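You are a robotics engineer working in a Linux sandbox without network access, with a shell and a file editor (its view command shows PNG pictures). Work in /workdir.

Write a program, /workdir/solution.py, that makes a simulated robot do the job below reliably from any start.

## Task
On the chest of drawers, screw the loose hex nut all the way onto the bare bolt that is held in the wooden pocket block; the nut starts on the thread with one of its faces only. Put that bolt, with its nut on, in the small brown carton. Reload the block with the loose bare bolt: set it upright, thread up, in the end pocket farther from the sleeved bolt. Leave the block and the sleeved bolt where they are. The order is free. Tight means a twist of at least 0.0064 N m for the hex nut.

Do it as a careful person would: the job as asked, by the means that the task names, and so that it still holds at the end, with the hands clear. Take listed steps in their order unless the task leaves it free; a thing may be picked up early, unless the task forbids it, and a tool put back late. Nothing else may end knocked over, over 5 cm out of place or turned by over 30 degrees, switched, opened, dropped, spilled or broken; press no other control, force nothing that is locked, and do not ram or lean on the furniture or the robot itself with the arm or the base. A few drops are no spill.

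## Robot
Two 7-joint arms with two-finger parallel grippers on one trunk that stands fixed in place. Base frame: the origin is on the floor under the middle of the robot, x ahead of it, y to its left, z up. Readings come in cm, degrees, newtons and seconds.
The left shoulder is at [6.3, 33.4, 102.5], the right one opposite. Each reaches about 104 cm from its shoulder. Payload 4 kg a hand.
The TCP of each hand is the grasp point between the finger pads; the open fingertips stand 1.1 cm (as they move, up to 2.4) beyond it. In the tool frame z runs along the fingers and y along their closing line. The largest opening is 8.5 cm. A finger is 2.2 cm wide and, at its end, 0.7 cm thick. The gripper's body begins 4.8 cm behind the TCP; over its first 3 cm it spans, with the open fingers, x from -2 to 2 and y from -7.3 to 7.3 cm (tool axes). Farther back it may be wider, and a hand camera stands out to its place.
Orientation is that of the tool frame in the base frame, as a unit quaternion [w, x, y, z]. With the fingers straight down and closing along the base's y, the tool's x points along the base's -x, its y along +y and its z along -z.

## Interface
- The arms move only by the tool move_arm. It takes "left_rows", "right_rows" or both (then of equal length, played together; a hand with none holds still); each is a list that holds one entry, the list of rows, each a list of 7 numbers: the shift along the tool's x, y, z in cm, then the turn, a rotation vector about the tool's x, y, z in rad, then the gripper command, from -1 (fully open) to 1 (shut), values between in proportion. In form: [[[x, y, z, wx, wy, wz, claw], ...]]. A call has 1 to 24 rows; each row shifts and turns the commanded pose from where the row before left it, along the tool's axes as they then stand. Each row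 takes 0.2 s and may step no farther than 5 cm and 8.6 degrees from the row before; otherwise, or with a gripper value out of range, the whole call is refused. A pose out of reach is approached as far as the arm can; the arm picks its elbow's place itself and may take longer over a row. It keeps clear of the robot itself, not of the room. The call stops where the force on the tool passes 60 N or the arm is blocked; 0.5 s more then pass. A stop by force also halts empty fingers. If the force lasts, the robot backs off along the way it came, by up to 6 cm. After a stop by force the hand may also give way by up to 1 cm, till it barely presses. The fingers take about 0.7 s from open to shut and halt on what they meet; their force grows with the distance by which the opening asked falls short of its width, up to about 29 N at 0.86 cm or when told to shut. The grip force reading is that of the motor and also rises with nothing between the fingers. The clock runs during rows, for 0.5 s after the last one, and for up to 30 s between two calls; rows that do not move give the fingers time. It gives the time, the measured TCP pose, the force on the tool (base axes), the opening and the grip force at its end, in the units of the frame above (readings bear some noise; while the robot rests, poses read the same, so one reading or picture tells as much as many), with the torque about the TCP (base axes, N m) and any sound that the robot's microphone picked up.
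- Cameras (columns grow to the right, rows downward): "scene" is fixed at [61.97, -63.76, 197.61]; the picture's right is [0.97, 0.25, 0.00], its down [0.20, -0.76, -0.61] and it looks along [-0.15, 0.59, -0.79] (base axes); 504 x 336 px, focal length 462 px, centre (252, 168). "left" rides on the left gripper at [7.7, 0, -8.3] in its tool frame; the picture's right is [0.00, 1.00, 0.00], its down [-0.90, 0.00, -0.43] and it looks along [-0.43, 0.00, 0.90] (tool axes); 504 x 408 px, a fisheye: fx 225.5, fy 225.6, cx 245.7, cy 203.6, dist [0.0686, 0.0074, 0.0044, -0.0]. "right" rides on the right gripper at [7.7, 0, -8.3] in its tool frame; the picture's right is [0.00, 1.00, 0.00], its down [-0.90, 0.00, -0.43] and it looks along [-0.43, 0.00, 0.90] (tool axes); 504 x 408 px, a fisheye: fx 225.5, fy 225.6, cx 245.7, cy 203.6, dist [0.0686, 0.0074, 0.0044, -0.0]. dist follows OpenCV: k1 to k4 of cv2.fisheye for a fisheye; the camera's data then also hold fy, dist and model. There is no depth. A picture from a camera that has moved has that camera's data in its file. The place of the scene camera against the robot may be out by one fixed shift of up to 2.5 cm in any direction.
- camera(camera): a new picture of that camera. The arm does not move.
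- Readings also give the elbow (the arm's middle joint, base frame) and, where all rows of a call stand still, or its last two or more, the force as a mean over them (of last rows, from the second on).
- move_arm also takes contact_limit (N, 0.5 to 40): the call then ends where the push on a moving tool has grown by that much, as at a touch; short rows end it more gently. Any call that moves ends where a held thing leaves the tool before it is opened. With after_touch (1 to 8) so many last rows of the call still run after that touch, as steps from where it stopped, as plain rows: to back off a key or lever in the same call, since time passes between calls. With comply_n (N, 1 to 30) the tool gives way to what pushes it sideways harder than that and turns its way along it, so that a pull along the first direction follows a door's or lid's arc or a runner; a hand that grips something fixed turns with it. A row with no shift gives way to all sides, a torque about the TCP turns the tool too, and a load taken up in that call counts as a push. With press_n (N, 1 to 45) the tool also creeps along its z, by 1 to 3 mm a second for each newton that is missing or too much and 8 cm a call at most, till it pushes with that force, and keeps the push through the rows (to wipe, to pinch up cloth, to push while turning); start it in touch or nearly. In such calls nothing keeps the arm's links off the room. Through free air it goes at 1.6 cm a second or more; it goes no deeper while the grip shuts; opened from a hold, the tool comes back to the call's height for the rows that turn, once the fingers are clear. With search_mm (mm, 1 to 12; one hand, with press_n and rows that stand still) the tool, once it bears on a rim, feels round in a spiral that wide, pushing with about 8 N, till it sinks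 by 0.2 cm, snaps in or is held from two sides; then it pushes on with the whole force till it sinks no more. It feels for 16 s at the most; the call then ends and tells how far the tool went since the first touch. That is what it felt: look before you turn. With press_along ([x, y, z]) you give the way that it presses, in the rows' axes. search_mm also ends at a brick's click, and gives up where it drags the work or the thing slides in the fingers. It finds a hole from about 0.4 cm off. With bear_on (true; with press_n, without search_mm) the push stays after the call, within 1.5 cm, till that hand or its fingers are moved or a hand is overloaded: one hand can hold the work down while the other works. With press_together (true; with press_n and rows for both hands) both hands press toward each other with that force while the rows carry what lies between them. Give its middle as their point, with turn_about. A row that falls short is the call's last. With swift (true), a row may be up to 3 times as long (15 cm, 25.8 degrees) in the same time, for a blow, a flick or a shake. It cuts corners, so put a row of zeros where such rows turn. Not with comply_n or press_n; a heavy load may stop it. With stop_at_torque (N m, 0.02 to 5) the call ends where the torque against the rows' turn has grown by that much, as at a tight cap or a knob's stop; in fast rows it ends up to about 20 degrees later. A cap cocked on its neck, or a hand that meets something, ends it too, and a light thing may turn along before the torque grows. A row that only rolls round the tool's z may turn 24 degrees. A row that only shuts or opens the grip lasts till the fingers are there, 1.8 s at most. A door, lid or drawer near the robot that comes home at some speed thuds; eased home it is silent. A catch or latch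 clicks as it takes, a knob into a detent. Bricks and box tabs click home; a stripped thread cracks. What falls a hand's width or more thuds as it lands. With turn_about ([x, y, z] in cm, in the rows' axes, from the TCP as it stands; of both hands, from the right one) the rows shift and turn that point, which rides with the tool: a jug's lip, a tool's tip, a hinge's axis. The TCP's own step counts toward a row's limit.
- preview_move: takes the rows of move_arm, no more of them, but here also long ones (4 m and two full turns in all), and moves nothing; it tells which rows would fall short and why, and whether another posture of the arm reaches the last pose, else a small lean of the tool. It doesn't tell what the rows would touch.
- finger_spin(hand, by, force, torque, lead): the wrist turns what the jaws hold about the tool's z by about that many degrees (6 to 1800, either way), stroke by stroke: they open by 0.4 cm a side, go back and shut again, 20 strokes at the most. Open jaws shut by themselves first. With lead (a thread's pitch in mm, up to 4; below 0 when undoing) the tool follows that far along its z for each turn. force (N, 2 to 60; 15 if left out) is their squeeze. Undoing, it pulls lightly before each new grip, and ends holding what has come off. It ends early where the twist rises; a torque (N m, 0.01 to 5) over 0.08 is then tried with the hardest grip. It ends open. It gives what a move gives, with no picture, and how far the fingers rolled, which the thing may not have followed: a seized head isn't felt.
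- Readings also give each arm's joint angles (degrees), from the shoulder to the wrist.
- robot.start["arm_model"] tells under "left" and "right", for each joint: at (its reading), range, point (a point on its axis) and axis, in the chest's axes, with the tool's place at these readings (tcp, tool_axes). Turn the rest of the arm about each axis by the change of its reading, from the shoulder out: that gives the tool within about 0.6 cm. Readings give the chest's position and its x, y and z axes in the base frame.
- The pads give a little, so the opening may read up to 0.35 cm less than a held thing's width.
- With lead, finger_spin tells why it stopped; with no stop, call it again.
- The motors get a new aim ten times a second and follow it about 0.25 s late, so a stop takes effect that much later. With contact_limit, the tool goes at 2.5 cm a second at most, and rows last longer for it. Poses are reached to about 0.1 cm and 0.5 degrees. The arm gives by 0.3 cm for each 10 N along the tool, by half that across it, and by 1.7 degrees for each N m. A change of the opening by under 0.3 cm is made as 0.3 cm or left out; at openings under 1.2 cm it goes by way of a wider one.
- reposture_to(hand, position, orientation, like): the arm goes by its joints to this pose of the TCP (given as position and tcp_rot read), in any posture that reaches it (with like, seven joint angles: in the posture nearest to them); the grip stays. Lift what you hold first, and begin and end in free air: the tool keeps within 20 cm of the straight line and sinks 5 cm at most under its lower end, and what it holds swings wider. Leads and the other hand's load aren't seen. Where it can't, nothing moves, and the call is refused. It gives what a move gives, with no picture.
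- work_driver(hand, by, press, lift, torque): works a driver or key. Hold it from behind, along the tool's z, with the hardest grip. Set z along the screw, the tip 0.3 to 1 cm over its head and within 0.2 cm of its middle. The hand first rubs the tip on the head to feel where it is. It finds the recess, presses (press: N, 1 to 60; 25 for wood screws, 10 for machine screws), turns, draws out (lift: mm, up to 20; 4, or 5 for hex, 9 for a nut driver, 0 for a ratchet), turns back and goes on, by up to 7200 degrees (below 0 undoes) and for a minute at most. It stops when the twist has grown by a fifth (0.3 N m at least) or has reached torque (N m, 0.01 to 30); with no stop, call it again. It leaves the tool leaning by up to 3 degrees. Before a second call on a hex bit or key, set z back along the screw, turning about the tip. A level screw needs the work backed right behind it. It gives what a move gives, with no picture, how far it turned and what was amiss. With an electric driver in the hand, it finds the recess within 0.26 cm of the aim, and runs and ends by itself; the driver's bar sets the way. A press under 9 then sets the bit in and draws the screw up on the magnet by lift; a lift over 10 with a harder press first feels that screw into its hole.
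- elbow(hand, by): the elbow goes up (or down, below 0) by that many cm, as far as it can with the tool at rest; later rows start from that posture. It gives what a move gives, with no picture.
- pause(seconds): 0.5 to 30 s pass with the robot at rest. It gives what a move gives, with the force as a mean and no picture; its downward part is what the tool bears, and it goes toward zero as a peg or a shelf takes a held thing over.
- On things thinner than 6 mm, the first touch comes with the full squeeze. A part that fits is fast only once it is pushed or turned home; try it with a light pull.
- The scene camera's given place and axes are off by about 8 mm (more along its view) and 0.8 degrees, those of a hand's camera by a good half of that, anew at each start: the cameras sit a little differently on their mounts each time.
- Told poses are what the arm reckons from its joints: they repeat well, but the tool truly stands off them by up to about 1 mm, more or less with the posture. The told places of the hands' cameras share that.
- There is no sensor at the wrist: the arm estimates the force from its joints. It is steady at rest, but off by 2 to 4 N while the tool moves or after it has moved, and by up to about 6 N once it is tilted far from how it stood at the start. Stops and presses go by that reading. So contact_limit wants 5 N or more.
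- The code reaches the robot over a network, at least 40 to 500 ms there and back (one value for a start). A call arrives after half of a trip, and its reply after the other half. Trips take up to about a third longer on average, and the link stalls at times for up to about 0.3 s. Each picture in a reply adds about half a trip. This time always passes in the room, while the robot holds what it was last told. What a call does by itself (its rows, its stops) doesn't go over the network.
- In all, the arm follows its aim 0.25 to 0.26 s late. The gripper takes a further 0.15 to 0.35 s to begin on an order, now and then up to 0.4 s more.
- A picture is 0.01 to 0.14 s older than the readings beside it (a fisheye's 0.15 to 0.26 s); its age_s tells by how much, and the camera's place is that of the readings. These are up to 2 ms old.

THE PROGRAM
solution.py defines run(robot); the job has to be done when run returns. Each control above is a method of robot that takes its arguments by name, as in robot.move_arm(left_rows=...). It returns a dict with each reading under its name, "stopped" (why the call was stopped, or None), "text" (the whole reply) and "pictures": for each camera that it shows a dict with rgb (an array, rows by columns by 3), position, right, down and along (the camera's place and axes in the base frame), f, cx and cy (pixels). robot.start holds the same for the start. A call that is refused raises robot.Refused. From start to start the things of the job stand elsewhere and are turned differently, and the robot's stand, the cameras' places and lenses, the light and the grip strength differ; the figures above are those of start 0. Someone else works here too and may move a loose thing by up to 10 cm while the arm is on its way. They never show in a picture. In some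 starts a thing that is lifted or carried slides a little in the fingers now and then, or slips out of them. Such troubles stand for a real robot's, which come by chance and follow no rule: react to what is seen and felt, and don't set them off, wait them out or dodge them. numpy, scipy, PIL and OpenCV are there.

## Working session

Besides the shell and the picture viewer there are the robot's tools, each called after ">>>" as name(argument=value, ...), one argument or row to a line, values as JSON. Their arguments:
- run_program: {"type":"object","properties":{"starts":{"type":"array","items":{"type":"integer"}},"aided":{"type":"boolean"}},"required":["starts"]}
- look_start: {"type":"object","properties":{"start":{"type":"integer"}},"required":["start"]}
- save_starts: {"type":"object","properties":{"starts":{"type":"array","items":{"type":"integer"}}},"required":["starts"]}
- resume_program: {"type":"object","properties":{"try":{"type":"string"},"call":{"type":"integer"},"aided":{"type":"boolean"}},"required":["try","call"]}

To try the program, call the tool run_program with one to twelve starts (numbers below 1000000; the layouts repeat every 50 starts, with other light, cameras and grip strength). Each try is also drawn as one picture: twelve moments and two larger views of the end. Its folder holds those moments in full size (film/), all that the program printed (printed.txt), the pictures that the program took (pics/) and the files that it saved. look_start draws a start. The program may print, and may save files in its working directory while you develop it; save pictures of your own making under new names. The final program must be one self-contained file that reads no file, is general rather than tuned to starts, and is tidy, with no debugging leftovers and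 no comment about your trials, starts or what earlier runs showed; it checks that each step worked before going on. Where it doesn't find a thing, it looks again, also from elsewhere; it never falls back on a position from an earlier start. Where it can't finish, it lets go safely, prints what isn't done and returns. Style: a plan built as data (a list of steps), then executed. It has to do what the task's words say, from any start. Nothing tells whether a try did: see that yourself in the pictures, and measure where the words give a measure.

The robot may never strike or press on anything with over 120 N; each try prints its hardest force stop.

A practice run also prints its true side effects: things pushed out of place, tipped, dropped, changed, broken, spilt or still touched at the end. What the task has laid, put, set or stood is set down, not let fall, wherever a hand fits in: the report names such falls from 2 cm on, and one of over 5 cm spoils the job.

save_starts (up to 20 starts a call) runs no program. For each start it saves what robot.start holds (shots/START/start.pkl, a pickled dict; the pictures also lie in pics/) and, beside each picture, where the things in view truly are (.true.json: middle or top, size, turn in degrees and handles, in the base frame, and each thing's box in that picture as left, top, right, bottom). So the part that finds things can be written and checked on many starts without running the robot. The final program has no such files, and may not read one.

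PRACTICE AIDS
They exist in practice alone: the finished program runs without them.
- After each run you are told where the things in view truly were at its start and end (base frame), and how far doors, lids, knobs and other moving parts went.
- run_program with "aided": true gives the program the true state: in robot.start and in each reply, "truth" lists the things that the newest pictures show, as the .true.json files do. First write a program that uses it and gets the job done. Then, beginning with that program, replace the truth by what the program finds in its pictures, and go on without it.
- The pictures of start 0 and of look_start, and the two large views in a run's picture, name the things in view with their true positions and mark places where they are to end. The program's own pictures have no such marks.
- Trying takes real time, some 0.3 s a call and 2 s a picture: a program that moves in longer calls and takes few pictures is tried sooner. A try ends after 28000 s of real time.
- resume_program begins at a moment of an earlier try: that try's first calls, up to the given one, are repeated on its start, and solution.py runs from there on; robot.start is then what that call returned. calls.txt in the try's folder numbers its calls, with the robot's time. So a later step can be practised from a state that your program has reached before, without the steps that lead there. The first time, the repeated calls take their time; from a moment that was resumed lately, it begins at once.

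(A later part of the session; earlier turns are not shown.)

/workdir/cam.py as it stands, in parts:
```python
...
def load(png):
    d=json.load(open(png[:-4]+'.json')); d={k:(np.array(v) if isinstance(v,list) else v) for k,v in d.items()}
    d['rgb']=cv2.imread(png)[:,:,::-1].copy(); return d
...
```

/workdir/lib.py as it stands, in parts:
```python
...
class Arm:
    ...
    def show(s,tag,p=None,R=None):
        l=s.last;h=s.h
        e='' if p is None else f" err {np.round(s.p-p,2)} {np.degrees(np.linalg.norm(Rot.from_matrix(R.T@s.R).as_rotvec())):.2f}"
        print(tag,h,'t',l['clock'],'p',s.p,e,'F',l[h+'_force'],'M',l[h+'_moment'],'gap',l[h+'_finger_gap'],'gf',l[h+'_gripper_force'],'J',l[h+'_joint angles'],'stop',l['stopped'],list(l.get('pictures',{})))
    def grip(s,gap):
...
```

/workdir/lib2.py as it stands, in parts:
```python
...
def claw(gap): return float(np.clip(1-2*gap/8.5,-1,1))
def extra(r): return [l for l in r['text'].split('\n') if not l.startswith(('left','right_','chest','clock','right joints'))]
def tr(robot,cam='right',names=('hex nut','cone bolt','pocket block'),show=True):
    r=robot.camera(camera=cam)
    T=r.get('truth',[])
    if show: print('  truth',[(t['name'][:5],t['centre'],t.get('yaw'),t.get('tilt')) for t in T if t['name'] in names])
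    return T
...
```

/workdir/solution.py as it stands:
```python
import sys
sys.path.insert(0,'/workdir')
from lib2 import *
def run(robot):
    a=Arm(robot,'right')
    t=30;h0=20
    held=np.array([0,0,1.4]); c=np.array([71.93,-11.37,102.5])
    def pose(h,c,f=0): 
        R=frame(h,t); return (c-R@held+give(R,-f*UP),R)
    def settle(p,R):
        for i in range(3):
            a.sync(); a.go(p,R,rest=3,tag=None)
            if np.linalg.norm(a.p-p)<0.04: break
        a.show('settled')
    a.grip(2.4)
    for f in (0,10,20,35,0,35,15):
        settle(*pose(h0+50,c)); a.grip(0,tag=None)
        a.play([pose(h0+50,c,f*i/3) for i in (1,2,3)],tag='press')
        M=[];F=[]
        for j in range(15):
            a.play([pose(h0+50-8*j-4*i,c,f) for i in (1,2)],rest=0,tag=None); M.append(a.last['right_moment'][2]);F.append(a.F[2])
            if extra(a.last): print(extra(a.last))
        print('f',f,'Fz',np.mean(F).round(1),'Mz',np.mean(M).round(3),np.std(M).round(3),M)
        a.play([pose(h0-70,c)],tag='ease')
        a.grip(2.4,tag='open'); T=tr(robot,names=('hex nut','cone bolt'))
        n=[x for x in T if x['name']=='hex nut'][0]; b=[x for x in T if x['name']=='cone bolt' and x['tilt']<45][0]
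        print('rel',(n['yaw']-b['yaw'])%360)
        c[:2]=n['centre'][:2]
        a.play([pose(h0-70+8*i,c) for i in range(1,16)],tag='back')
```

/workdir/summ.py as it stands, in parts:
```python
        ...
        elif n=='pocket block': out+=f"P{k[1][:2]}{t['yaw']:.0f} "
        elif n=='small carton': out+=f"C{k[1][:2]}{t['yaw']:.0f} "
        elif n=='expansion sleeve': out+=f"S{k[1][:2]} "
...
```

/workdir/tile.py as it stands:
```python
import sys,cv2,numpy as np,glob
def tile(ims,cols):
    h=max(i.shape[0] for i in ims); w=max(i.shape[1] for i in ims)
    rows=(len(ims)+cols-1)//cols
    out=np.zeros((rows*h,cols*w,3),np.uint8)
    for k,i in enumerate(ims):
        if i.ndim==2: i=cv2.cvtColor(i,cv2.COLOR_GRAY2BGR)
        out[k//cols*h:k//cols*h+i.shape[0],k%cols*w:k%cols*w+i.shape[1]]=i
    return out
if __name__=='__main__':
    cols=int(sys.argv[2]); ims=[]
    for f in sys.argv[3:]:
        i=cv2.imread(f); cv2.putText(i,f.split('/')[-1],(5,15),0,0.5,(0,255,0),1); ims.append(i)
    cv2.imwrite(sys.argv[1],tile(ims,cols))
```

```bash
mkdir -p /workdir/src && cd /workdir && cat > src/motion.py <<'E'
from dataclasses import dataclass, field, replace

import cv2
import numpy as np
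from scipy.optimize import least_squares, minimize
from scipy.spatial.transform import Rotation

UP = np.array([0.0, 0.0, 1.0])
MAX_GAP = 8.5


def spin(axis, degrees):
    """Rotation matrix about a unit axis."""
    return cv2.Rodrigues(np.asarray(axis, float) * np.radians(degrees))[0]


def turn_of(matrix):
    """Rotation vector of a rotation matrix."""
    return Rotation.from_matrix(matrix).as_rotvec()


def toward(heading):
    """Level unit vector of a heading in degrees."""
    return np.array([np.cos(np.radians(heading)), np.sin(np.radians(heading)), 0.0])


def heading_of(vector):
    return float(np.degrees(np.arctan2(vector[1], vector[0])))


def wrap(degrees, period=360.0):
    return (degrees + period / 2) % period - period / 2


@dataclass(frozen=True)
class Pose:
    """The tool's point `hold` stands at `point`; the fingers lean by `tilt` toward `heading`.

    With no roll the hand's camera is on the upper side, with half a turn of roll on the lower.
    """
    point: np.ndarray
    heading: float
    tilt: float
    roll: float = 0.0
    hold: np.ndarray = field(default_factory=lambda: np.zeros(3))

    @property
    def axes(self):
        return spin(UP, self.heading) @ spin([0, 1, 0], -self.tilt) @ np.diag([1.0, -1, -1]) @ spin(UP, self.roll)

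    @property
    def tcp(self):
        return self.point - self.axes @ self.hold

    def but(self, **changes):
        return replace(self, **changes)

    def shifted(self, shift):
        return self.but(point=self.point + shift)

    def way_to(self, goal, step, turn):
        """Even steps up to the goal, turning about the goal's held point."""
        start = np.r_[self.tcp + self.axes @ goal.hold, self.heading, self.tilt, self.roll]
        change = np.r_[goal.point, goal.heading, goal.tilt, goal.roll] - start
        angle = np.hypot(abs(change[3]) + abs(change[5]), change[4])
        length = np.linalg.norm(change[:3]) + np.radians(angle) * np.linalg.norm(goal.hold)
        count = int(np.ceil(max(1, length / step, angle / turn)))
        states = [start + change * (i + 1) / count for i in range(count)]
        return [Pose(s[:3], *s[3:], goal.hold) for s in states]


class Trouble(Exception):
    """A step did not work out."""


class Arm:
    def __init__(self, robot, side):
        self.robot, self.side = robot, side
        self.model = {key: np.array(value) for key, value in robot.start["arm_model"][side].items()}
        self.chest = np.array(robot.start["chest position"]), np.array(robot.start["chest axes"]).T
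        self.read(robot.start)
        self.opening = self.gap
        self.pose = None

    def read(self, reply):
        self.reply = reply
        self.tcp = np.array(reply[self.side + "_position"])
        self.axes = Rotation.from_quat(np.roll(reply[self.side + "_tcp_rot"], -1)).as_matrix()
        self.force = np.array(reply[self.side + "_force"])
        self.gap = reply[self.side + "_finger_gap"]
        self.joints = np.array(reply[self.side + "_joint angles"])

    def at(self, tool_point):
        return self.tcp + self.axes @ tool_point

    def kinematics(self, joints):
        """Tool place, tool axes and Jacobian at these joint angles."""
        shift, turn = self.chest
        axes, points = [], []
        for axis, point, angle in zip(self.model["axis"], self.model["point"], joints - self.model["at"]):
            axes.append(turn @ axis)
            points.append(turn @ point + shift)
            turn = turn @ spin(axis, angle)
            shift = points[-1] - turn @ point
        tcp = turn @ self.model["tcp"] + shift
        jacobian = np.vstack([np.cross(axes, tcp - np.array(points)).T, np.transpose(axes)])
        return tcp, turn @ self.model["tool_axes"].T, jacobian

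    def room(self, route):
        """The least margin in degrees that any joint keeps to its limits along a route."""
        joints, pose, least = self.joints, self.pose, np.inf
        low, high = self.model["range"].T
        for goal in route:
            for pose in pose.way_to(goal, 5.0, 15.0):
                goal_tcp, goal_axes = pose.tcp, pose.axes
                for _ in range(3):
                    tcp, axes, jacobian = self.kinematics(joints)
                    error = np.r_[goal_tcp - tcp, turn_of(goal_axes @ axes.T)]
                    joints = joints + np.degrees(np.linalg.pinv(jacobian) @ error)
                least = min(least, (joints - low).min(), (high - joints).min())
                if least < 0 or np.linalg.norm(error[:3]) > 0.5:
                    return -1.0
        return least

    def play(self, poses, **options):
        """Sends poses as rows, the first from where the tool stands. Tells whether the call was stopped."""
        tcp, axes, rows = self.tcp, self.axes, []
        for pose in poses:
            step = np.r_[axes.T @ (pose.tcp - tcp), turn_of(axes.T @ pose.axes)]
            parts = int(np.ceil(max(np.linalg.norm(step[:3]) / 4.9, np.linalg.norm(step[3:]) / 0.149, 1)))
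            rows += [[*(step / parts).tolist(), 1 - 2 * self.opening / MAX_GAP]] * parts
            tcp, axes = pose.tcp, pose.axes
        self.pose = poses[-1]
        for first in range(0, len(rows), 24):
            self.read(self.robot.move_arm(**{self.side + "_rows": [rows[first:first + 24]]}, **options))
            if self.reply["stopped"]:
                self.pose = self.pose.but(point=self.at(self.pose.hold))
                return True
        return False

    def go(self, *route, step=3.0, within=0.4):
        """Moves through free air and corrects what is left of the error."""
        poses = [self.pose]
        for goal in route:
            poses += poses[-1].way_to(goal, step, 7.5)
        goal, poses = route[-1], poses[1:]
        for _ in range(4):
            if self.play(poses + [goal] * (3 if within < 0.2 else 1)):
                raise Trouble(f"the {self.side} arm was stopped: {self.reply['stopped']}")
            error = np.linalg.norm(self.at(goal.hold) - goal.point)
            if error < within or error > 1.5:
                break
            poses = [goal]
        if error > 0.5:
            raise Trouble(f"the {self.side} arm fell {error:.1f} cm short")

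    def feel(self, goal, limit=6.0):
        """Creeps toward the goal. Tells whether it touched something on the way."""
        return self.play(self.pose.way_to(goal, 0.1, 2.0), contact_limit=limit)

    def grip(self, opening):
        self.opening = opening
        row = [0.0] * 6 + [1 - 2 * opening / MAX_GAP]
        self.read(self.robot.move_arm(**{self.side + "_rows": [[row]]}))
        return self.gap

    def reposture(self, pose, like):
        orientation = np.roll(Rotation.from_matrix(pose.axes).as_quat(), 1)
        self.read(self.robot.reposture_to(hand=self.side, position=pose.tcp.tolist(),
                                          orientation=orientation.tolist(), like=like))
        self.pose = pose
E
cat > aid1.py <<'E'
import sys,pickle,time
sys.path.insert(0,'/workdir')
from src.motion import *
class Rec:
    def __init__(s,robot): s.r=robot; s.n=0; s.T={}; s.t0=time.time(); s.note(robot.start)
    def note(s,r):
        for t in r.get('truth',[]):
            n=t['name']
            if n=='cone bolt':
                c=np.array(t['centre'])
                if 'B' in s.T and 'L' in s.T: n=min('BL',key=lambda k:np.linalg.norm(c-s.T[k]['centre']))
                else: n='B' if t['tilt']<45 else 'L'
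                if getattr(s,'held',None) and np.linalg.norm(c-s.held[1].tcp)<6: n=s.held[0]
            if 'centre' in t:
                o=s.T.get(n)
                if o and np.linalg.norm(np.array(o['centre'])-t['centre'])>0.35: print('   *',n,o['centre'],o.get('yaw'),o.get('tilt'),'->',t['centre'],t.get('yaw'),t.get('tilt'))
                s.T[n]=t
    def look(s,a,tag,cam=None):
        r=s.r.camera(camera=cam or a.side); s.note(r)
        pic=r['pictures'][cam or a.side]
        pickle.dump(dict(pic=pic,truth=r.get('truth'),known=dict(s.T),tcp=a.tcp,axes=a.axes,gap=a.gap,side=a.side,tag=tag),open(f'rec_{s.n:03d}_{tag}.pkl','wb')); s.n+=1
        return pic
    def c(s,n): return np.array(s.T[n]['centre'],float)
    def show(s,a,tag,*names):
        r=a.reply
        print(f"{tag} t={r['clock']} real={time.time()-s.t0:.0f} err={np.round(a.at(a.pose.hold)-a.pose.point,2)} F={a.force} gap={a.gap} J={a.joints.round().astype(int)}",[(n,s.T[n]['centre'],s.T[n]['yaw'],s.T[n]['tilt']) for n in names],[l for l in r['text'].split('\n') if not l.startswith(('left','right_','chest','clock','right joints'))] or '')
TIP=2.38
def nut_part(rec,a,off):
    for k in range(3):
        nut=rec.c('hex nut'); h=45+wrap(rec.T['hex nut']['yaw']-45,60)
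        low=np.array([-1.1,0,TIP]); z=95.0
        P=Pose(np.r_[nut[:2],z]-0.3*toward(h),h,30,0,low)
        a.go(P.shifted(10*UP-3*toward(h))); rec.look(a,'nut_high')
        a.grip(2.6)
        a.go(P.shifted(2*UP),within=.1); rec.look(a,'nut_low')
        if np.linalg.norm(rec.c('hex nut')-nut)>.2: a.go(P.shifted(10*UP)); continue
        a.go(P.shifted(.5*UP))
        hit=a.feel(P.shifted(-.5*UP)); z=a.at(low)[2]; rec.show(a,f'touch {hit} z={z:.2f}')
        P=P.but(point=np.r_[P.point[:2],z+.05])
        a.go(P.shifted(.3*UP)); a.go(P,within=.06); a.grip(0); rec.look(a,'nut_gripped')
        hold=a.axes.T@(rec.c('hex nut')-a.tcp); hold[1]=0
        P=Pose(a.at(hold),h,30,0,hold); zt=P.point[2]
        a.go(P.shifted(10*UP)); rec.look(a,'nut_lifted'); rec.show(a,'lifted','hex nut')
        if a.gap>1: break
    B=rec.c('B'); top=np.r_[B[:2],zt+7.7]; h0=heading_of(B-[6.3,-33.4,0])
    P=Pose(top,h0+50,30,0,hold)
    a.go(P.shifted(3*UP-4*toward(45)).but(heading=45),within=.1); rec.look(a,'bolt_back')
    a.go(P.shifted(1*UP-2.5*toward(P.heading)),within=.1); rec.look(a,'bolt_near')
    now=a.axes.T@(rec.c('hex nut')-a.tcp); print('hold',hold.round(2),now.round(2))
    if a.gap<1: print('LOST NUT'); return False
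    if np.linalg.norm(now-hold)>.15: hold=now*[1,0,1]; P=P.but(hold=hold)
    P=P.shifted(off*toward(P.heading+30))
    a.go(P.shifted(.6*UP),within=.04); rec.look(a,'over_bolt')
    hit=a.feel(P.shifted(-.6*UP)); rec.show(a,f'on bolt {hit} dz={a.at(hold)[2]-top[2]:.2f}')
    P=P.but(point=np.r_[P.point[:2],a.at(hold)[2]]); a.pose=P
    rec.look(a,'on_bolt'); rec.show(a,'set','hex nut','B')
    down=(P.axes.T@-UP).tolist()
    def stroke(P,n):
        a.play([P]*2+P.way_to(P.but(heading=P.heading-120),3,7.5),press_n=n,press_along=down)
    stroke(P,8); rec.look(a,'first'); rec.show(a,'first','hex nut','B')
    E=P.but(heading=P.heading-120); a.pose=E
    base=hold+E.axes.T@(-6.8*UP)
    L=Pose(E.point-6.3*UP,E.heading,30,0,base)
    a.go(L); a.go(L.but(tilt=39)); rec.look(a,'lean'); rec.show(a,'lean','hex nut','B')
    a.go(L,within=.08); a.go(E,within=.08)
    if rec.T['B']['tilt']<5: print('NOT ENGAGED',off)
    P=Pose(np.r_[B[:2],P.point[2]],P.heading,30,0,np.array([0,0,1.4]))
    log=[]
    for k in range(13):
        a.grip(2.6); a.go(P.but(heading=P.heading-120),P,within=.06)
        if k in (0,4,7,9,10,11,12): rec.look(a,f'open{k}')
        a.grip(0); g=a.gap
        stroke(P,8 if k<11 else 18); F=a.force[2]; dz=a.at(P.hold)[2]-P.point[2]
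        if k in (0,4,7,8,9,10,11,12): rec.note(rec.r.camera(camera=a.side)); 
        n,b=rec.T['hex nut'],rec.T['B']
        log.append((k,g,F,round(dz,2),n['centre'],round((n['yaw']-b['yaw'])%360),b['tilt'])); print(log[-1],[l for l in a.reply['text'].split('\n') if not l.startswith(('left','right_','chest','clock','right joints'))] or '')
        P=P.shifted(-.04*UP*(k<10))
    a.grip(2.6); rec.look(a,'screwed')
    a.go(a.pose.shifted(4*UP)); rec.look(a,'screwed_up')
    return True
def carton_part(rec,a):
    B=rec.c('B'); hold=np.array([0,0,1.6])
    best=max(((a.room([Pose(np.r_[B[:2],110],h,57,0,hold),Pose(np.r_[B[:2],99.9],h,57,0,hold)]),h) for h in (-10,-15)))
    h=best[1]; P=Pose(np.r_[B[:2],99.9],h,57,0,hold); z=P.axes[:,2]
    a.go(P.shifted(-4*z+8*UP)); a.grip(2.6); rec.look(a,'shank_high')
    a.go(P.shifted(-4*z),within=.1); rec.look(a,'shank_near')
    a.go(P,step=1,within=.1); rec.look(a,'shank_at'); a.grip(0); rec.held=('B',a)
    a.go(P.shifted(2*UP),step=.5); a.go(P.shifted(9*UP)); rec.look(a,'shank_lifted'); rec.show(a,'lifted','B')
    C=rec.c('small carton'); yaw=rec.T['small carton']['yaw']
    opts=[]
    for hh in (wrap(yaw,90)+d for d in (-90,0,90)):
        for roll in (180,-180):
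            Q=Pose(np.r_[C[:2],96.7]-.4*toward(hh),hh,25,roll,hold)
            opts.append((min(a.room([Q.shifted(12*UP),Q]),20)+(10 if abs(wrap(hh-yaw,180))>45 else 0),hh,roll,Q))
    print([(round(o[0]),o[1],o[2]) for o in opts])
    Q=max(opts,key=lambda o:o[0])[3]
    a.go(Q.shifted(12*UP).but(roll=Q.roll/2,heading=(Q.heading+h)/2,tilt=35),Q.shifted(12*UP)); rec.look(a,'carton_high'); rec.show(a,'over carton','B','small carton')
    Q=Q.shifted((rec.c('small carton')-C)*[1,1,0])
    a.go(Q.shifted(12*UP),Q.shifted(6*UP)); rec.look(a,'carton_mid')
    a.go(Q,step=1); rec.look(a,'carton_in'); rec.show(a,'in carton','B','small carton')
    a.grip(1.8); a.go(Q.shifted(12*UP)); rec.look(a,'carton_after'); rec.show(a,'left it','B','hex nut','small carton'); rec.held=None
    a.go(Pose(np.r_[C[:2],110]-6*toward(-20),-20,35)); rec.look(a,'carton_check')
def reload_part(rec,a,off):
    low=np.array([-1.1,0,TIP]); t=50
    for k in range(3):
        L=rec.c('L'); h=wrap(rec.T['L']['yaw']+90)
        P=Pose(np.r_[L[:2],95.08]-.3*toward(h),h,t,0,low)
        a.go(P.shifted(10*UP-3*toward(h))); rec.look(a,'loose_high'); a.grip(2.6)
        a.go(P.shifted(2*UP),within=.1); rec.look(a,'loose_low')
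        if np.linalg.norm(rec.c('L')-L)>.2: a.go(P.shifted(10*UP)); continue
        a.go(P,step=.5,within=.08); a.grip(0); rec.held=('L',a); rec.look(a,'loose_gripped'); rec.show(a,'gripped','L')
        hold=a.axes.T@(rec.c('L')+3.25*toward(h)+.1*UP-a.tcp); hold[1]=0
        a.go(P.shifted(10*UP)); rec.look(a,'loose_lifted'); rec.show(a,'lifted','L')
        if a.gap>.5: break
    blk=rec.c('pocket block'); u=toward(rec.T['pocket block']['yaw']); pk=blk-12.5*u+1.2*UP
    Q=Pose(pk,45,90-t+2,180,hold)
    P=P.shifted(10*UP)
    a.go(P.but(roll=180,tilt=Q.tilt,heading=45)); rec.look(a,'rolled'); rec.show(a,'rolled','L')
    a.go(Q.shifted(4*UP)); rec.look(a,'pocket_high')
    a.go(Q.shifted(.5*UP-1.5*u),within=.05); rec.look(a,'pocket_side')
    if a.gap<.5: print('LOST BOLT'); return
    now=a.axes.T@(rec.c('L')-3.25*UP-a.tcp); print('hold',hold.round(2),now.round(2))
    if np.linalg.norm(now-hold)>.15: Q=Q.but(hold=now*[1,0,1])
    Q=Q.shifted(off*toward(20))
    a.go(Q.shifted(.4*UP),within=.04); rec.look(a,'pocket_over'); rec.show(a,'over','L','pocket block')
    hit=a.feel(Q.shifted(-1.5*UP)); dz=a.at(Q.hold)[2]-pk[2]; rec.look(a,'pocket_poke'); rec.show(a,f'poke {hit} dz={dz:.2f}','L','pocket block')
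    if dz>-.6:
        a.play([a.pose]*3,press_n=8,search_mm=4,press_along=(Q.axes.T@-UP).tolist()); dz=a.at(Q.hold)[2]-pk[2]
        rec.look(a,'pocket_search'); rec.show(a,f'search dz={dz:.2f}','L','pocket block')
        a.pose=a.pose.but(point=a.at(Q.hold))
    a.grip(2.6); rec.look(a,'pocket_released'); rec.held=None
    a.go(a.pose.shifted(-4*a.axes[:,2])); rec.look(a,'pocket_back'); rec.show(a,'done','L','pocket block')
    a.go(a.pose.shifted(8*UP))
def run(robot):
    rec=Rec(robot); r,l=Arm(robot,'right'),Arm(robot,'left')
    rng=np.random.default_rng(int(r.tcp[0]*100))
    LP=Pose(np.array([36,28,118.]),-25,40); RS=Pose(np.array([40,-20,118.]),25,40); RP=Pose(np.array([33,-32,118.]),30,40)
    l.reposture(LP,[20,0,0,90,0,60,0]); r.reposture(RS,[20,0,0,90,0,60,0])
    rec.look(l,'survey'); rec.look(r,'survey'); rec.show(l,'L'); rec.show(r,'R','B','L','hex nut','small carton')
    o1=rng.choice([.1,.15,.2,.25]); o2=rng.choice([.1,.2,.3]); print('offsets',o1,o2)
    try:
        ok=nut_part(rec,r,o1)
        r.go(r.pose.shifted(6*UP),RP); rec.look(l,'survey2')
        carton_part(rec,l); l.go(LP)
        r.go(RS); rec.look(r,'survey3'); reload_part(rec,r,o2)
    except Trouble as e: print('TROUBLE',e); rec.show(r,'R'); rec.show(l,'L')
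E
cp aid1.py solution.py
```

```text
(no output)
```

>>> run_program(
  starts=[4],
  aided=true,
)

```text
start 4: the program crashed; ended at 16 s after 5 calls; force stops 0; side effects: none; picture: runs/012_start4/film.png
truly, at the start (base frame, cm): cone bolt middle [57.6, -11.0, 99.4], turned 135.0 degrees; small carton middle [50.3, 28.4, 97.5], turned 36.0 degrees; cone bolt middle [51.9, -20.1, 95.5], turned -45.0 degrees; first pocket of the block top [57.6, -11.0, 96.2], turned 135.0 degrees; flat washer middle [47.0, -0.4, 102.1], turned -165.0 degrees; expansion sleeve middle [47.0, -0.4, 99.5], turned -165.0 degrees; pocket block middle [48.8, -2.1, 96.2], turned 135.0 degrees; hex nut middle [59.4, 1.4, 95.3], turned 45.0 degrees; desk fan plug middle [76.9, 13.3, 109.0], turned -45.0 degrees
truly, at the end (base frame, cm): cone bolt middle [57.6, -11.0, 99.4], turned 135.0 degrees; small carton middle [50.3, 28.4, 97.5], turned 36.0 degrees; cone bolt middle [51.9, -20.1, 95.5], turned -45.0 degrees; first pocket of the block top [57.6, -11.0, 96.2], turned 135.0 degrees; flat washer middle [47.0, -0.4, 102.1], turned -165.0 degrees; expansion sleeve middle [47.0, -0.4, 99.5], turned -165.0 degrees; sleeved and washered bolt middle [47.0, -0.4, 99.4], turned -165.0 degrees; pocket block middle [48.8, -2.1, 96.2], turned 135.0 degrees; hex nut middle [59.4, 1.4, 95.3], turned 45.0 degrees; desk fan vanes middle [79.0, -23.3, 121.5], turned to 0.0 degrees (shut 0.0, open 180.0); desk fan speed dial middle [76.7, -25.0, 99.7], turned to 0.0 degrees (shut 0.0, open 120.0); top chest drawer middle [60.7, -10.1, 81.0], slid to 0.0 (shut 0.0, open 34.3); desk fan middle [82.4, -20.9, 114.9], turned -55.0 degrees; desk fan plug middle [76.9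, 13.3, 109.0], turned -45.0 degrees
truly, parts that move: desk fan vanes turns from 0 (shut) to 180 (open) degrees: 0 at the start, 0 to 0 on the way, 0 at the end; desk fan speed dial turns from 0 (shut) to 120 (open) degrees: 0 at the start, 0 to 0 on the way, 0 at the end; top chest drawer slides from 0 (shut) to 343 (open) mm: 0 at the start, 0 to 0 on the way, 0 at the end
L t=6.7 real=18 err=[-0.02  0.03 -0.01] F=[ 0.1 -0.8  0.6] gap=8.53 J=[ 15 -29  13 114 -10  57  26] [] 
R t=14.4 real=18 err=[-0.01 -0.01  0.09] F=[ 0.2  0.9 -0.1] gap=8.53 J=[ 11 -21  -3 111 -10  51  15] [('B', [57.6, -11.0, 99.4], 135.0, 0), ('L', [51.9, -20.1, 95.5], -45.0, 92), ('hex nut', [59.4, 1.4, 95.3], 45.0, 0), ('small carton', [50.3, 28.4, 97.5], 36.0, 0)] 
offsets 0.25 0.1
Traceback (most recent call last):
  File "solution.py", line 142, in run
    ok=nut_part(rec,r,o1)
  File "solution.py", line 33, in nut_part
    a.go(P.shifted(10*UP-3*toward(h))); rec.look(a,'nut_high')
    ~~~~^^^^^^^^^^^^^^^^^^^^^^^^^^^^^^
  File "/workdir/src/motion.py", line 148, in go
    if self.play(poses + [goal] * (3 if within < 0.2 else 1)):
       ~~~~~~~~~^^^^^^^^^^^^^^^^^^^^^^^^^^^^^^^^^^^^^^^^^^^^^
  File "/workdir/src/motion.py", line 135, in play
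    self.read(self.robot.move_arm(**{self.side + "_rows": [rows[first:first + 24]]}, **options))
              ~~~~~~~~~~~~~~~~~~~^^^^^^^^^^^^^^^^^^^^^^^^^^^^^^^^^^^^^^^^^^^^^^^^^^^^^^^^^^^^^^
Refused: -1.0070588235294116 is not a number from -1 to 1
```

```bash
cd /workdir && sed -i 's/self.opening = self.gap$/self.opening = min(self.gap, MAX_GAP)/' src/motion.py
```

```text
(no output)
```

>>> run_program(
  starts=[4],
  aided=true,
)

```text
start 4: the program ran to its end; ended at 400 s after 193 calls; force stops 0; side effects: none; picture: runs/013_start4/film.png
truly, at the start (base frame, cm): cone bolt middle [57.6, -11.0, 99.4], turned 135.0 degrees; small carton middle [50.3, 28.4, 97.5], turned 36.0 degrees; cone bolt middle [51.9, -20.1, 95.5], turned -45.0 degrees; first pocket of the block top [57.6, -11.0, 96.2], turned 135.0 degrees; flat washer middle [47.0, -0.4, 102.1], turned -165.0 degrees; expansion sleeve middle [47.0, -0.4, 99.5], turned -165.0 degrees; pocket block middle [48.8, -2.1, 96.2], turned 135.0 degrees; hex nut middle [59.4, 1.4, 95.3], turned 45.0 degrees; desk fan plug middle [76.9, 13.3, 109.0], turned -45.0 degrees
truly, at the end (base frame, cm): cone bolt middle [50.4, 28.4, 96.0], turned -141.0 degrees; small carton middle [50.3, 28.4, 97.5], turned 36.0 degrees; cone bolt middle [57.4, -10.8, 99.4], turned 92.0 degrees; first pocket of the block top [57.5, -10.8, 96.2], turned 135.0 degrees; flat washer middle [46.9, -0.2, 102.0], turned -165.0 degrees; expansion sleeve middle [46.9, -0.2, 99.5], turned -165.0 degrees; sleeved and washered bolt middle [46.9, -0.2, 99.4], turned -165.0 degrees; pocket block middle [48.7, -2.0, 96.2], turned 135.0 degrees; hex nut middle [48.5, 30.8, 96.1], turned 36.0 degrees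; desk fan speed dial middle [76.7, -25.0, 99.7], turned to 0.0 degrees (shut 0.0, open 120.0); desk fan vanes middle [79.0, -23.3, 121.5], turned to 0.0 degrees (shut 0.0, open 180.0); desk fan middle [82.4, -20.9, 114.9], turned -55.0 degrees; top chest drawer middle [60.7, -10.1, 81.0], slid to 0.0 (shut 0.0, open 34.3); desk fan cord middle [79.6, 0.6, 96.7]; desk fan plug middle [76.9, 13.3, 109.0], turned -45.0 degrees
truly, parts that move: desk fan vanes turns from 0 (shut) to 180 (open) degrees: 0 at the start, 0 to 0 on the way, 0 at the end; desk fan speed dial turns from 0 (shut) to 120 (open) degrees: 0 at the start, 0 to 0 on the way, 0 at the end; top chest drawer slides from 0 (shut) to 343 (open) mm: 0 at the start, 0 to 0 on the way, 0 at the end; second chest drawer slides from 0 (shut) to 343 (open) mm: 0 at the start, 0 to 0 on the way, 0 at the end
 B [50.4, 28.4, 96.6] -139.0 82 -> [50.4, 28.4, 96.0] -141.0 89
   * hex nut [48.7, 30.8, 97.0] 19.0 82 -> [48.5, 30.8, 96.1] 36.0 89
left it t=333.6 real=469 err=[-0.03  0.04  0.04] F=[-0.6 -0.6  0. ] gap=1.81 J=[-142  -17 -111   92  -42   82  -90] [('B', [50.4, 28.4, 96.0], -141.0, 89), ('hex nut', [48.5, 30.8, 96.1], 36.0, 89), ('small carton', [50.3, 28.4, 97.5], 36.0, 0)] 
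gripped t=357.9 real=496 err=[-0.01  0.02  0.02] F=[-0.5  1.6 -1.4] gap=0.76 J=[112 -37 101 132  20   2  30] [('L', [51.9, -20.1, 95.5], -45.0, 92)] 
   * L [51.9, -20.1, 95.5] -45.0 92 -> [51.9, -20.1, 105.5] -45.0 92
lifted t=360.3 real=502 err=[ 0.02 -0.02  0.03] F=[ 0.4  0.6 -2. ] gap=0.76 J=[ 98 -34  79 122  14  22  26] [('L', [51.9, -20.1, 105.5], -45.0, 92)] 
   * L [51.9, -20.1, 105.5] -45.0 92 -> [51.5, -20.5, 104.7] 91.0 1
rolled t=367.9 real=516 err=[ 0.02 -0.02 -0.08] F=[ 0.1  0.5 -2. ] gap=0.76 J=[102  -4 109 118 -46  41 -97] [('L', [51.5, -20.5, 104.7], 91.0, 1)] 
   * L [51.5, -20.5, 104.7] 91.0 1 -> [57.6, -10.8, 104.7] 91.0 2
   * L [57.6, -10.8, 104.7] 91.0 2 -> [58.7, -11.9, 101.2] 91.0 1
hold [1.57 0.   4.76] [1.49 0.09 4.76]
   * L [58.7, -11.9, 101.2] 91.0 1 -> [57.8, -10.8, 101.1] 91.0 2
over t=378.3 real=536 err=[0.01 0.01 0.02] F=[ 0.2  0.5 -1.3] gap=0.76 J=[ 145  -20  127  112  -17   21 -132] [('L', [57.8, -10.8, 101.1], 91.0, 2), ('pocket block', [48.8, -2.1, 96.2], 135.0, 0)] 
   * L [57.8, -10.8, 101.1] 91.0 2 -> [57.8, -10.8, 100.7] 91.0 1
poke True dz=-0.02 t=381.8 real=543 err=[0. 0. 0.] F=[0.3 1.2 0.1] gap=0.76 J=[ 145  -21  126  112  -17   19 -132] [('L', [57.8, -10.8, 100.7], 91.0, 1), ('pocket block', [48.8, -2.1, 96.2], 135.0, 0)] ["stopped in row 10 (right hand): the force on the tool changed by as much as was asked; the commanded pose now lies on the row's line, as far along as the tool got"]
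   * L [57.8, -10.8, 100.7] 91.0 1 -> [57.4, -10.8, 99.5] 92.0 1
search dz=-1.32 t=392.9 real=562 err=[0. 0. 0.] F=[ 1.1  1.5 -0.2] gap=0.76 J=[ 144  -22  125  115  -17   16 -130] [('L', [57.4, -10.8, 99.5], 92.0, 1), ('pocket block', [48.7, -2.0, 96.2], 135.0, 0)] ['the right tool went since the first touch: [-0.44, -0.11, -1.32]', 'stopped in row 3 (right hand): it sank and bears again, or is held from two sides; the commanded pose is now the measured one']
done t=397.1 real=568 err=[-0.01  0.03 -0.03] F=[ 1.4  2.1 -1.7] gap=2.65 J=[ 134  -17  118  115  -21   23 -128] [('L', [57.4, -10.8, 99.4], 92.0, 0), ('pocket block', [48.7, -2.0, 96.2], 135.0, 0)]
```

```bash
cd /workdir; ls runs; cut -c1-260 runs/013_start4/printed.txt | head -60
```

```text
004_start4
005_start4
006_start4
007_start4
008_start3
009_start3
010_start3
011_start3
012_start4
013_start4
L t=6.7 real=18 err=[0.   0.01 0.01] F=[ 0.2 -1.3  0.9] gap=8.53 J=[ 16 -29  13 114 -10  57  26] [] 
R t=14.4 real=18 err=[-0.04 -0.02  0.01] F=[ 0.4  0.8 -1.1] gap=8.53 J=[ 11 -21  -3 111 -10  51  15] [('B', [57.6, -11.0, 99.4], 135.0, 0), ('L', [51.9, -20.1, 95.5], -45.0, 92), ('hex nut', [59.4, 1.4, 95.3], 45.0, 0), ('small carton', [50.3, 28.4, 97.5], 36.
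offsets 0.25 0.1
touch True z=94.95 t=28.2 real=34 err=[0. 0. 0.] F=[0.2 0.3 0.8] gap=2.6 J=[ 22  29 -10  90  -4  32  18] [] ["stopped in row 10 (right hand): the force on the tool changed by as much as was asked; the commanded pose now lies on the row's line, as far along as 
   * hex nut [59.4, 1.4, 95.3] 45.0 0 -> [59.4, 1.4, 105.4] 45.0 0
lifted t=35.2 real=46 err=[ 0.02 -0.    0.03] F=[-0.5  0.8 -2. ] gap=1.36 J=[ 22  25 -10  77  -4  50  17] [('hex nut', [59.4, 1.4, 105.4], 45.0, 0)] 
   * hex nut [59.4, 1.4, 105.4] 45.0 0 -> [54.8, -13.8, 106.0] 45.0 0
   * hex nut [54.8, -13.8, 106.0] 45.0 0 -> [56.9, -13.4, 104.1] 73.0 1
hold [-0.72  0.    2.26] [-0.7  -0.01  2.26]
   * hex nut [56.9, -13.4, 104.1] 73.0 1 -> [57.5, -10.7, 103.6] 74.0 1
on bolt True dz=-0.05 t=48.8 real=71 err=[0. 0. 0.] F=[ 0.9 -0.4  0.2] gap=1.36 J=[ -4  26 -19  81 -21  61  69] [] ["stopped in row 11 (right hand): the force on the tool changed by as much as was asked; the commanded pose now lies on the row's line, as far al
   * hex nut [57.5, -10.7, 103.6] 74.0 1 -> [57.6, -10.8, 102.9] 73.0 0
set t=48.8 real=72 err=[ 0.09 -0.07  0.  ] F=[ 0.9 -0.4  0.2] gap=1.36 J=[ -4  26 -19  81 -21  61  69] [('hex nut', [57.6, -10.8, 102.9], 73.0, 0), ('B', [57.6, -10.8, 99.5], 135.0, 0)] ["stopped in row 11 (right hand): the force on the tool changed by as much
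first t=53.8 real=85 err=[-0.06  0.01 -0.09] F=[ 0.6 -0.9  8.2] gap=1.36 J=[ 54  32  26  72  17  73 -84] [('hex nut', [57.5, -10.7, 102.9], -46.0, 2), ('B', [57.6, -10.8, 99.4], 134.0, 2)] 
   * B [57.6, -10.8, 99.4] 134.0 2 -> [57.3, -10.4, 100.1] 130.0 11
   * hex nut [57.5, -10.7, 102.9] -46.0 2 -> [56.8, -9.9, 103.4] -46.0 11
lean t=58.4 real=95 err=[0.06 0.03 0.08] F=[ 0.2  0.3 -1.8] gap=1.36 J=[ 62  33  29  74  25  73 -92] [('hex nut', [56.8, -9.9, 103.4], -46.0, 11), ('B', [57.3, -10.4, 100.1], 130.0, 11)] 
   * B [57.3, -10.4, 100.1] 130.0 11 -> [57.7, -10.9, 99.4] 130.0 0
   * hex nut [56.8, -9.9, 103.4] -46.0 11 -> [57.7, -10.9, 102.9] -46.0 0
(0, 1.36, np.float64(7.0), np.float64(-0.01), [57.8, -11.0, 102.8], 65, 1) 
(1, 1.36, np.float64(7.6), np.float64(-0.08), [57.8, -11.0, 102.8], 65, 1) 
(2, 1.36, np.float64(7.8), np.float64(0.01), [57.8, -11.0, 102.8], 65, 1) 
(3, 1.36, np.float64(8.8), np.float64(-0.14), [57.8, -11.0, 102.8], 65, 1) 
(4, 1.36, np.float64(7.8), np.float64(-0.1), [57.8, -11.0, 102.7], 305, 1) 
(5, 1.36, np.float64(8.6), np.float64(-0.08), [57.8, -11.0, 102.7], 305, 1) 
(6, 1.36, np.float64(8.0), np.float64(-0.16), [57.8, -11.0, 102.7], 305, 1) 
(7, 1.36, np.float64(8.9), np.float64(-0.11), [57.7, -11.0, 102.5], 306, 1) 
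(8, 1.36, np.float64(6.7), np.float64(-0.04), [57.8, -11.0, 102.5], 187, 1) 
(9, 1.36, np.float64(8.4), np.float64(-0.07), [57.8, -11.0, 102.5], 83, 1) 
(10, 1.36, np.float64(8.9), np.float64(-0.07), [57.7, -11.0, 102.5], 82, 0) 
(11, 1.36, np.float64(20.2), np.float64(-0.14), [57.8, -10.9, 102.5], 83, 2) 
   * hex nut [57.7, -10.8, 102.5] -44.0 0 -> [58.0, -11.1, 102.5] -165.0 4
(12, 1.4, np.float64(18.5), np.float64(-0.1), [58.0, -11.1, 102.5], 82, 4) 
   * hex nut [58.0, -11.1, 102.5] -165.0 4 -> [57.7, -10.8, 102.5] -165.0 0
   * B [57.7, -10.8, 99.4] 113.0 0 -> [57.7, -10.9, 108.4] 112.0 0
   * hex nut [57.7, -10.8, 102.5] -165.0 0 -> [57.7, -10.9, 111.5] -165.0 0
lifted t=315.7 real=438 err=[-0.1  -0.01 -0.02] F=[-1.2 -0.9 -0.6] gap=0.76 J=[ -93  -33 -130   90   25   23  -61] [('B', [57.7, -10.9, 108.4], 112.0, 0)] 
[(9, -54.0, 180), (27, -54.0, -180), (18, 36.0, 180), (-1, 36.0, -180), (18, 126.0, 180), (9, 126.0, -180)]
   * B [57.7, -10.9, 108.4] 112.0 0 -> [50.4, 28.4, 108.5] -139.0 82
   * hex nut [57.7, -10.9, 111.5] -165.0 0 -> [48.7, 30.8, 108.9] 20.0 82
over carton t=324.6 real=453 err=[ 0.06  0.03 -0.17] F=[ 1.2 -0.9 -0.1] gap=0.76 J=[-143  -17 -112   92  -41   81  -90] [('B', [50.4, 28.4, 108.5], -139.0, 82), ('small carton', [50.3, 28.4, 97.5], 36.0, 0)] 
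   * B [50.4, 28.4, 108.5] -139.0 82 -> [50.3, 28.3, 102.6] -139.0 82
   * hex nut [48.7, 30.8, 108.9] 20.0 82 -> [48.6, 30.8, 103.0] 20.0 82
   * B [50.3, 28.3, 102.6] -139.0 82 -> [50.4, 28.4, 96.6] -139.0 82
   * hex nut [48.6, 30.8, 103.0] 20.0 82 -> [48.7, 30.8, 97.0] 19.0 82
in carton t=329.7 real=463 err=[ 0.07  0.03 -0.02] F=[ 0.2 -1.7  1.5] gap=0.76 J=[-147  -24 -117  108  -51   67  -75] [('B', [50.4, 28.4, 96.6], -139.0, 82), ('small carton', [50.3, 28.4, 97.5], 36.0, 0)] 
   * B [50.4, 28.4, 96.6] -139.0 82 -> [50.4, 28.4, 96.0] -141.0 89
   * hex nut [48.7, 30.8, 97.0] 19.0 82 -> [48.5, 30.8, 96.1] 36.0 89
left it t=333.6 real=469 err=[-0.03  0.04  0.04] F=[-0.6 -0.6  0. ] gap=1.81 J=[-142  -17 -111   92  -42   82  -90] [('B', [50.4, 28.4, 96.0], -141.0, 89), ('hex nut', [48.5, 30.8, 96.1], 36.0, 89), ('small carton', [50.3, 28.4, 97.5], 36.0, 0)] 
gripped t=357.9 real=496 err=[-0.01  0.02  0.02] F=[-0.5  1.6 -1.4] gap=0.76 J=[112 -37 101 132  20   2  30] [('L', [51.9, -20.1, 95.5], -45.0, 92)] 
   * L [51.9, -20.1, 95.5] -45.0 92 -> [51.9, -20.1, 105.5] -45.0 92
lifted t=360.3 real=502 err=[ 0.02 -0.02  0.03] F=[ 0.4  0.6 -2. ] gap=0.76 J=[ 98 -34  79 122  14  22  26] [('L', [51.9, -20.1, 105.5], -45.0, 92)] 
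   * L [51.9, -20.1, 105.5] -45.0 92 -> [51.5, -20.5, 104.7] 91.0 1
rolled t=367.9 real=516 err=[ 0.02 -0.02 -0.08] F=[ 0.1  0.5 -2. ] gap=0.76 J=[102  -4 109 118 -46  41 -97] [('L', [51.5, -20.5, 104.7], 91.0, 1)] 
   * L [51.5, -20.5, 104.7] 91.0 1 -> [57.6, -10.8, 104.7] 91.0 2
   * L [57.6, -10.8, 104.7] 91.0 2 -> [58.7, -11.9, 101.2] 91.0 1
hold [1.57 0.   4.76] [1.49 0.09 4.76]
   * L [58.7, -11.9, 101.2] 91.0 1 -> [57.8, -10.8, 101.1] 91.0 2
over t=378.3 real=536 err=[0.01 0.01 0.02] F=[ 0.2  0.5 -1.3] gap=0.76 J=[ 145  -20  127  112  -17   21 -132] [('L', [57.8, -10.8, 101.1], 91.0, 2), ('pocket block', [48.8, -2.1, 96.2], 135.0, 0)] 
   * L [57.8, -10.8, 101.1] 91.0 2 -> [57.8, -10.8, 100.7] 91.0 1
```

View /workdir/runs/013_start4/film.png

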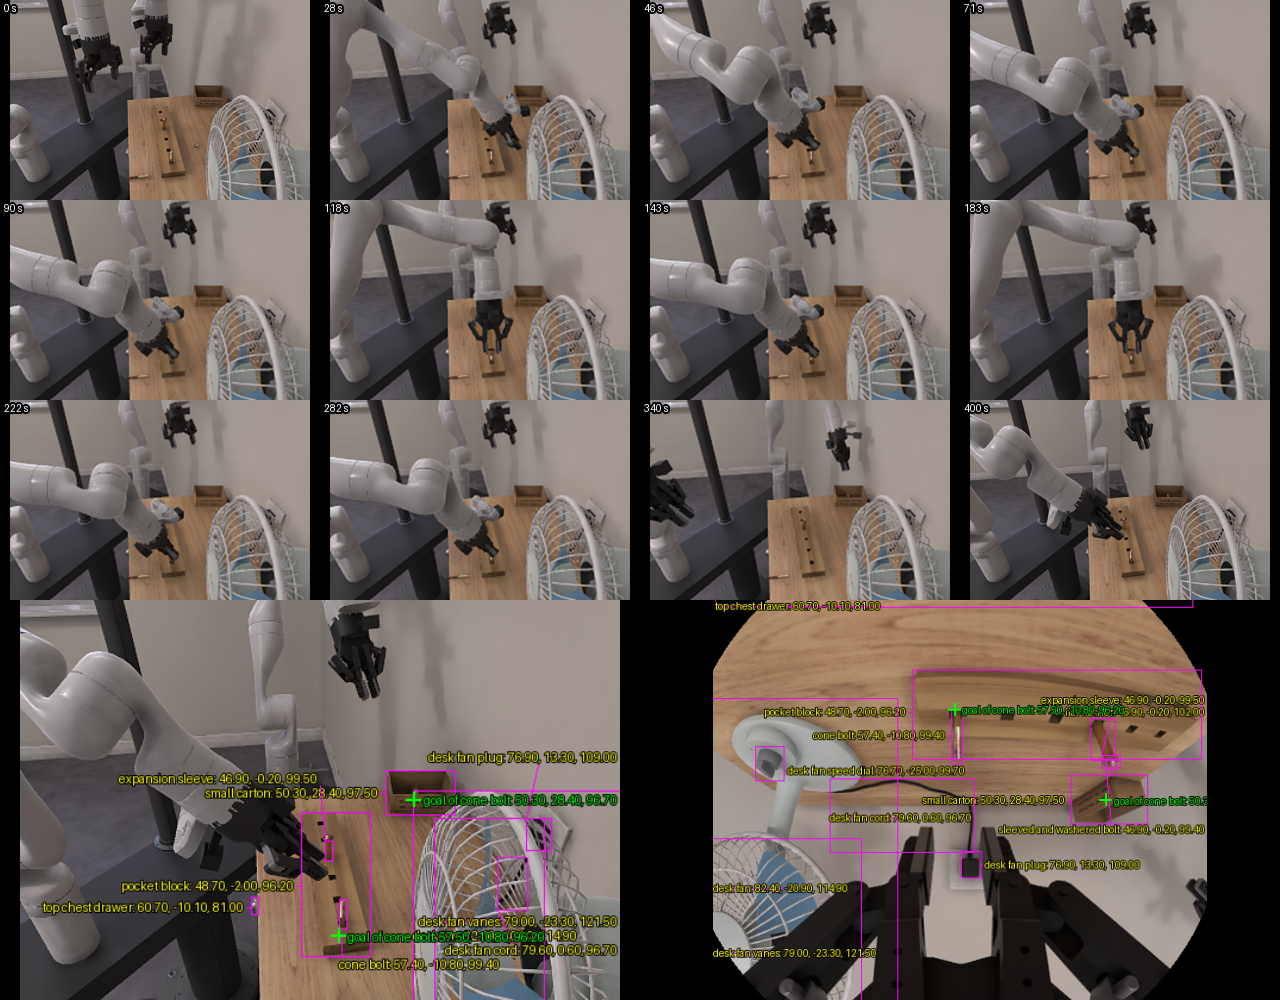

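```bash
cd /workdir; cat > recs.py <<'E'
import pickle,glob,numpy as np,cv2,sys
from tile import tile
def recs(pat,tag='*'):
    out=[]
    for f in sorted(glob.glob(f'/workdir/runs/{pat}/rec_*_{tag}.pkl')):
        d=pickle.load(open(f,'rb')); d['file']=f; d['run']=f.split('/')[-2]; out.append(d)
    return out
def lab(im,t):
    im=np.ascontiguousarray(im); cv2.putText(im,t,(3,12),0,0.42,(0,255,0),1); return im
def bgr(d): return np.ascontiguousarray(np.asarray(d['pic']['rgb'])[:,:,::-1]).astype(np.uint8)
def crop(d,x0=166,y0=150,w=160,h=140,k=2.4): return cv2.resize(bgr(d)[y0:y0+h,x0:x0+w],None,fx=k,fy=k,interpolation=cv2.INTER_CUBIC)
E
python3 -c "
from recs import *
R=recs('013*'); print([r['tag'] for r in R]); print({k:(type(v).__name__,getattr(v,'shape',None)) for k,v in R[0]['pic'].items()})
g=lambda ts:[r for r in R if r['tag'] in ts]
cv2.imwrite('v/a.png',tile([lab(bgr(r),r['tag']) for r in g(['survey','nut_high','bolt_back','shank_high','carton_high','carton_check','loose_high','pocket_high'])],3))
cv2.imwrite('v/b.png',tile([lab(crop(r),r['tag']) for r in g(['nut_low','nut_lifted','bolt_back','bolt_near','over_bolt','first','lean','open0','open7','open12','screwed_up','shank_near','shank_lifted','loose_lifted','pocket_side','pocket_over'])],4))
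"
```

```text
['survey', 'survey', 'nut_high', 'nut_low', 'nut_gripped', 'nut_lifted', 'bolt_back', 'bolt_near', 'over_bolt', 'on_bolt', 'first', 'lean', 'open0', 'open4', 'open7', 'open9', 'open10', 'open11', 'open12', 'screwed', 'screwed_up', 'survey2', 'shank_high', 'shank_near', 'shank_at', 'shank_lifted', 'carton_high', 'carton_mid', 'carton_in', 'carton_after', 'carton_check', 'survey3', 'loose_high', 'loose_low', 'loose_gripped', 'loose_lifted', 'rolled', 'pocket_high', 'pocket_side', 'pocket_over', 'pocket_poke', 'pocket_search', 'pocket_released', 'pocket_back']
{'position': ('ndarray', (3,)), 'right': ('ndarray', (3,)), 'down': ('ndarray', (3,)), 'along': ('ndarray', (3,)), 'f': ('float', None), 'cx': ('float', None), 'cy': ('float', None), 'fy': ('float', None), 'dist': ('ndarray', (4,)), 'model': ('str', None), 'age_s': ('float', None), 'rgb': ('ndarray', (408, 504, 3))}
```

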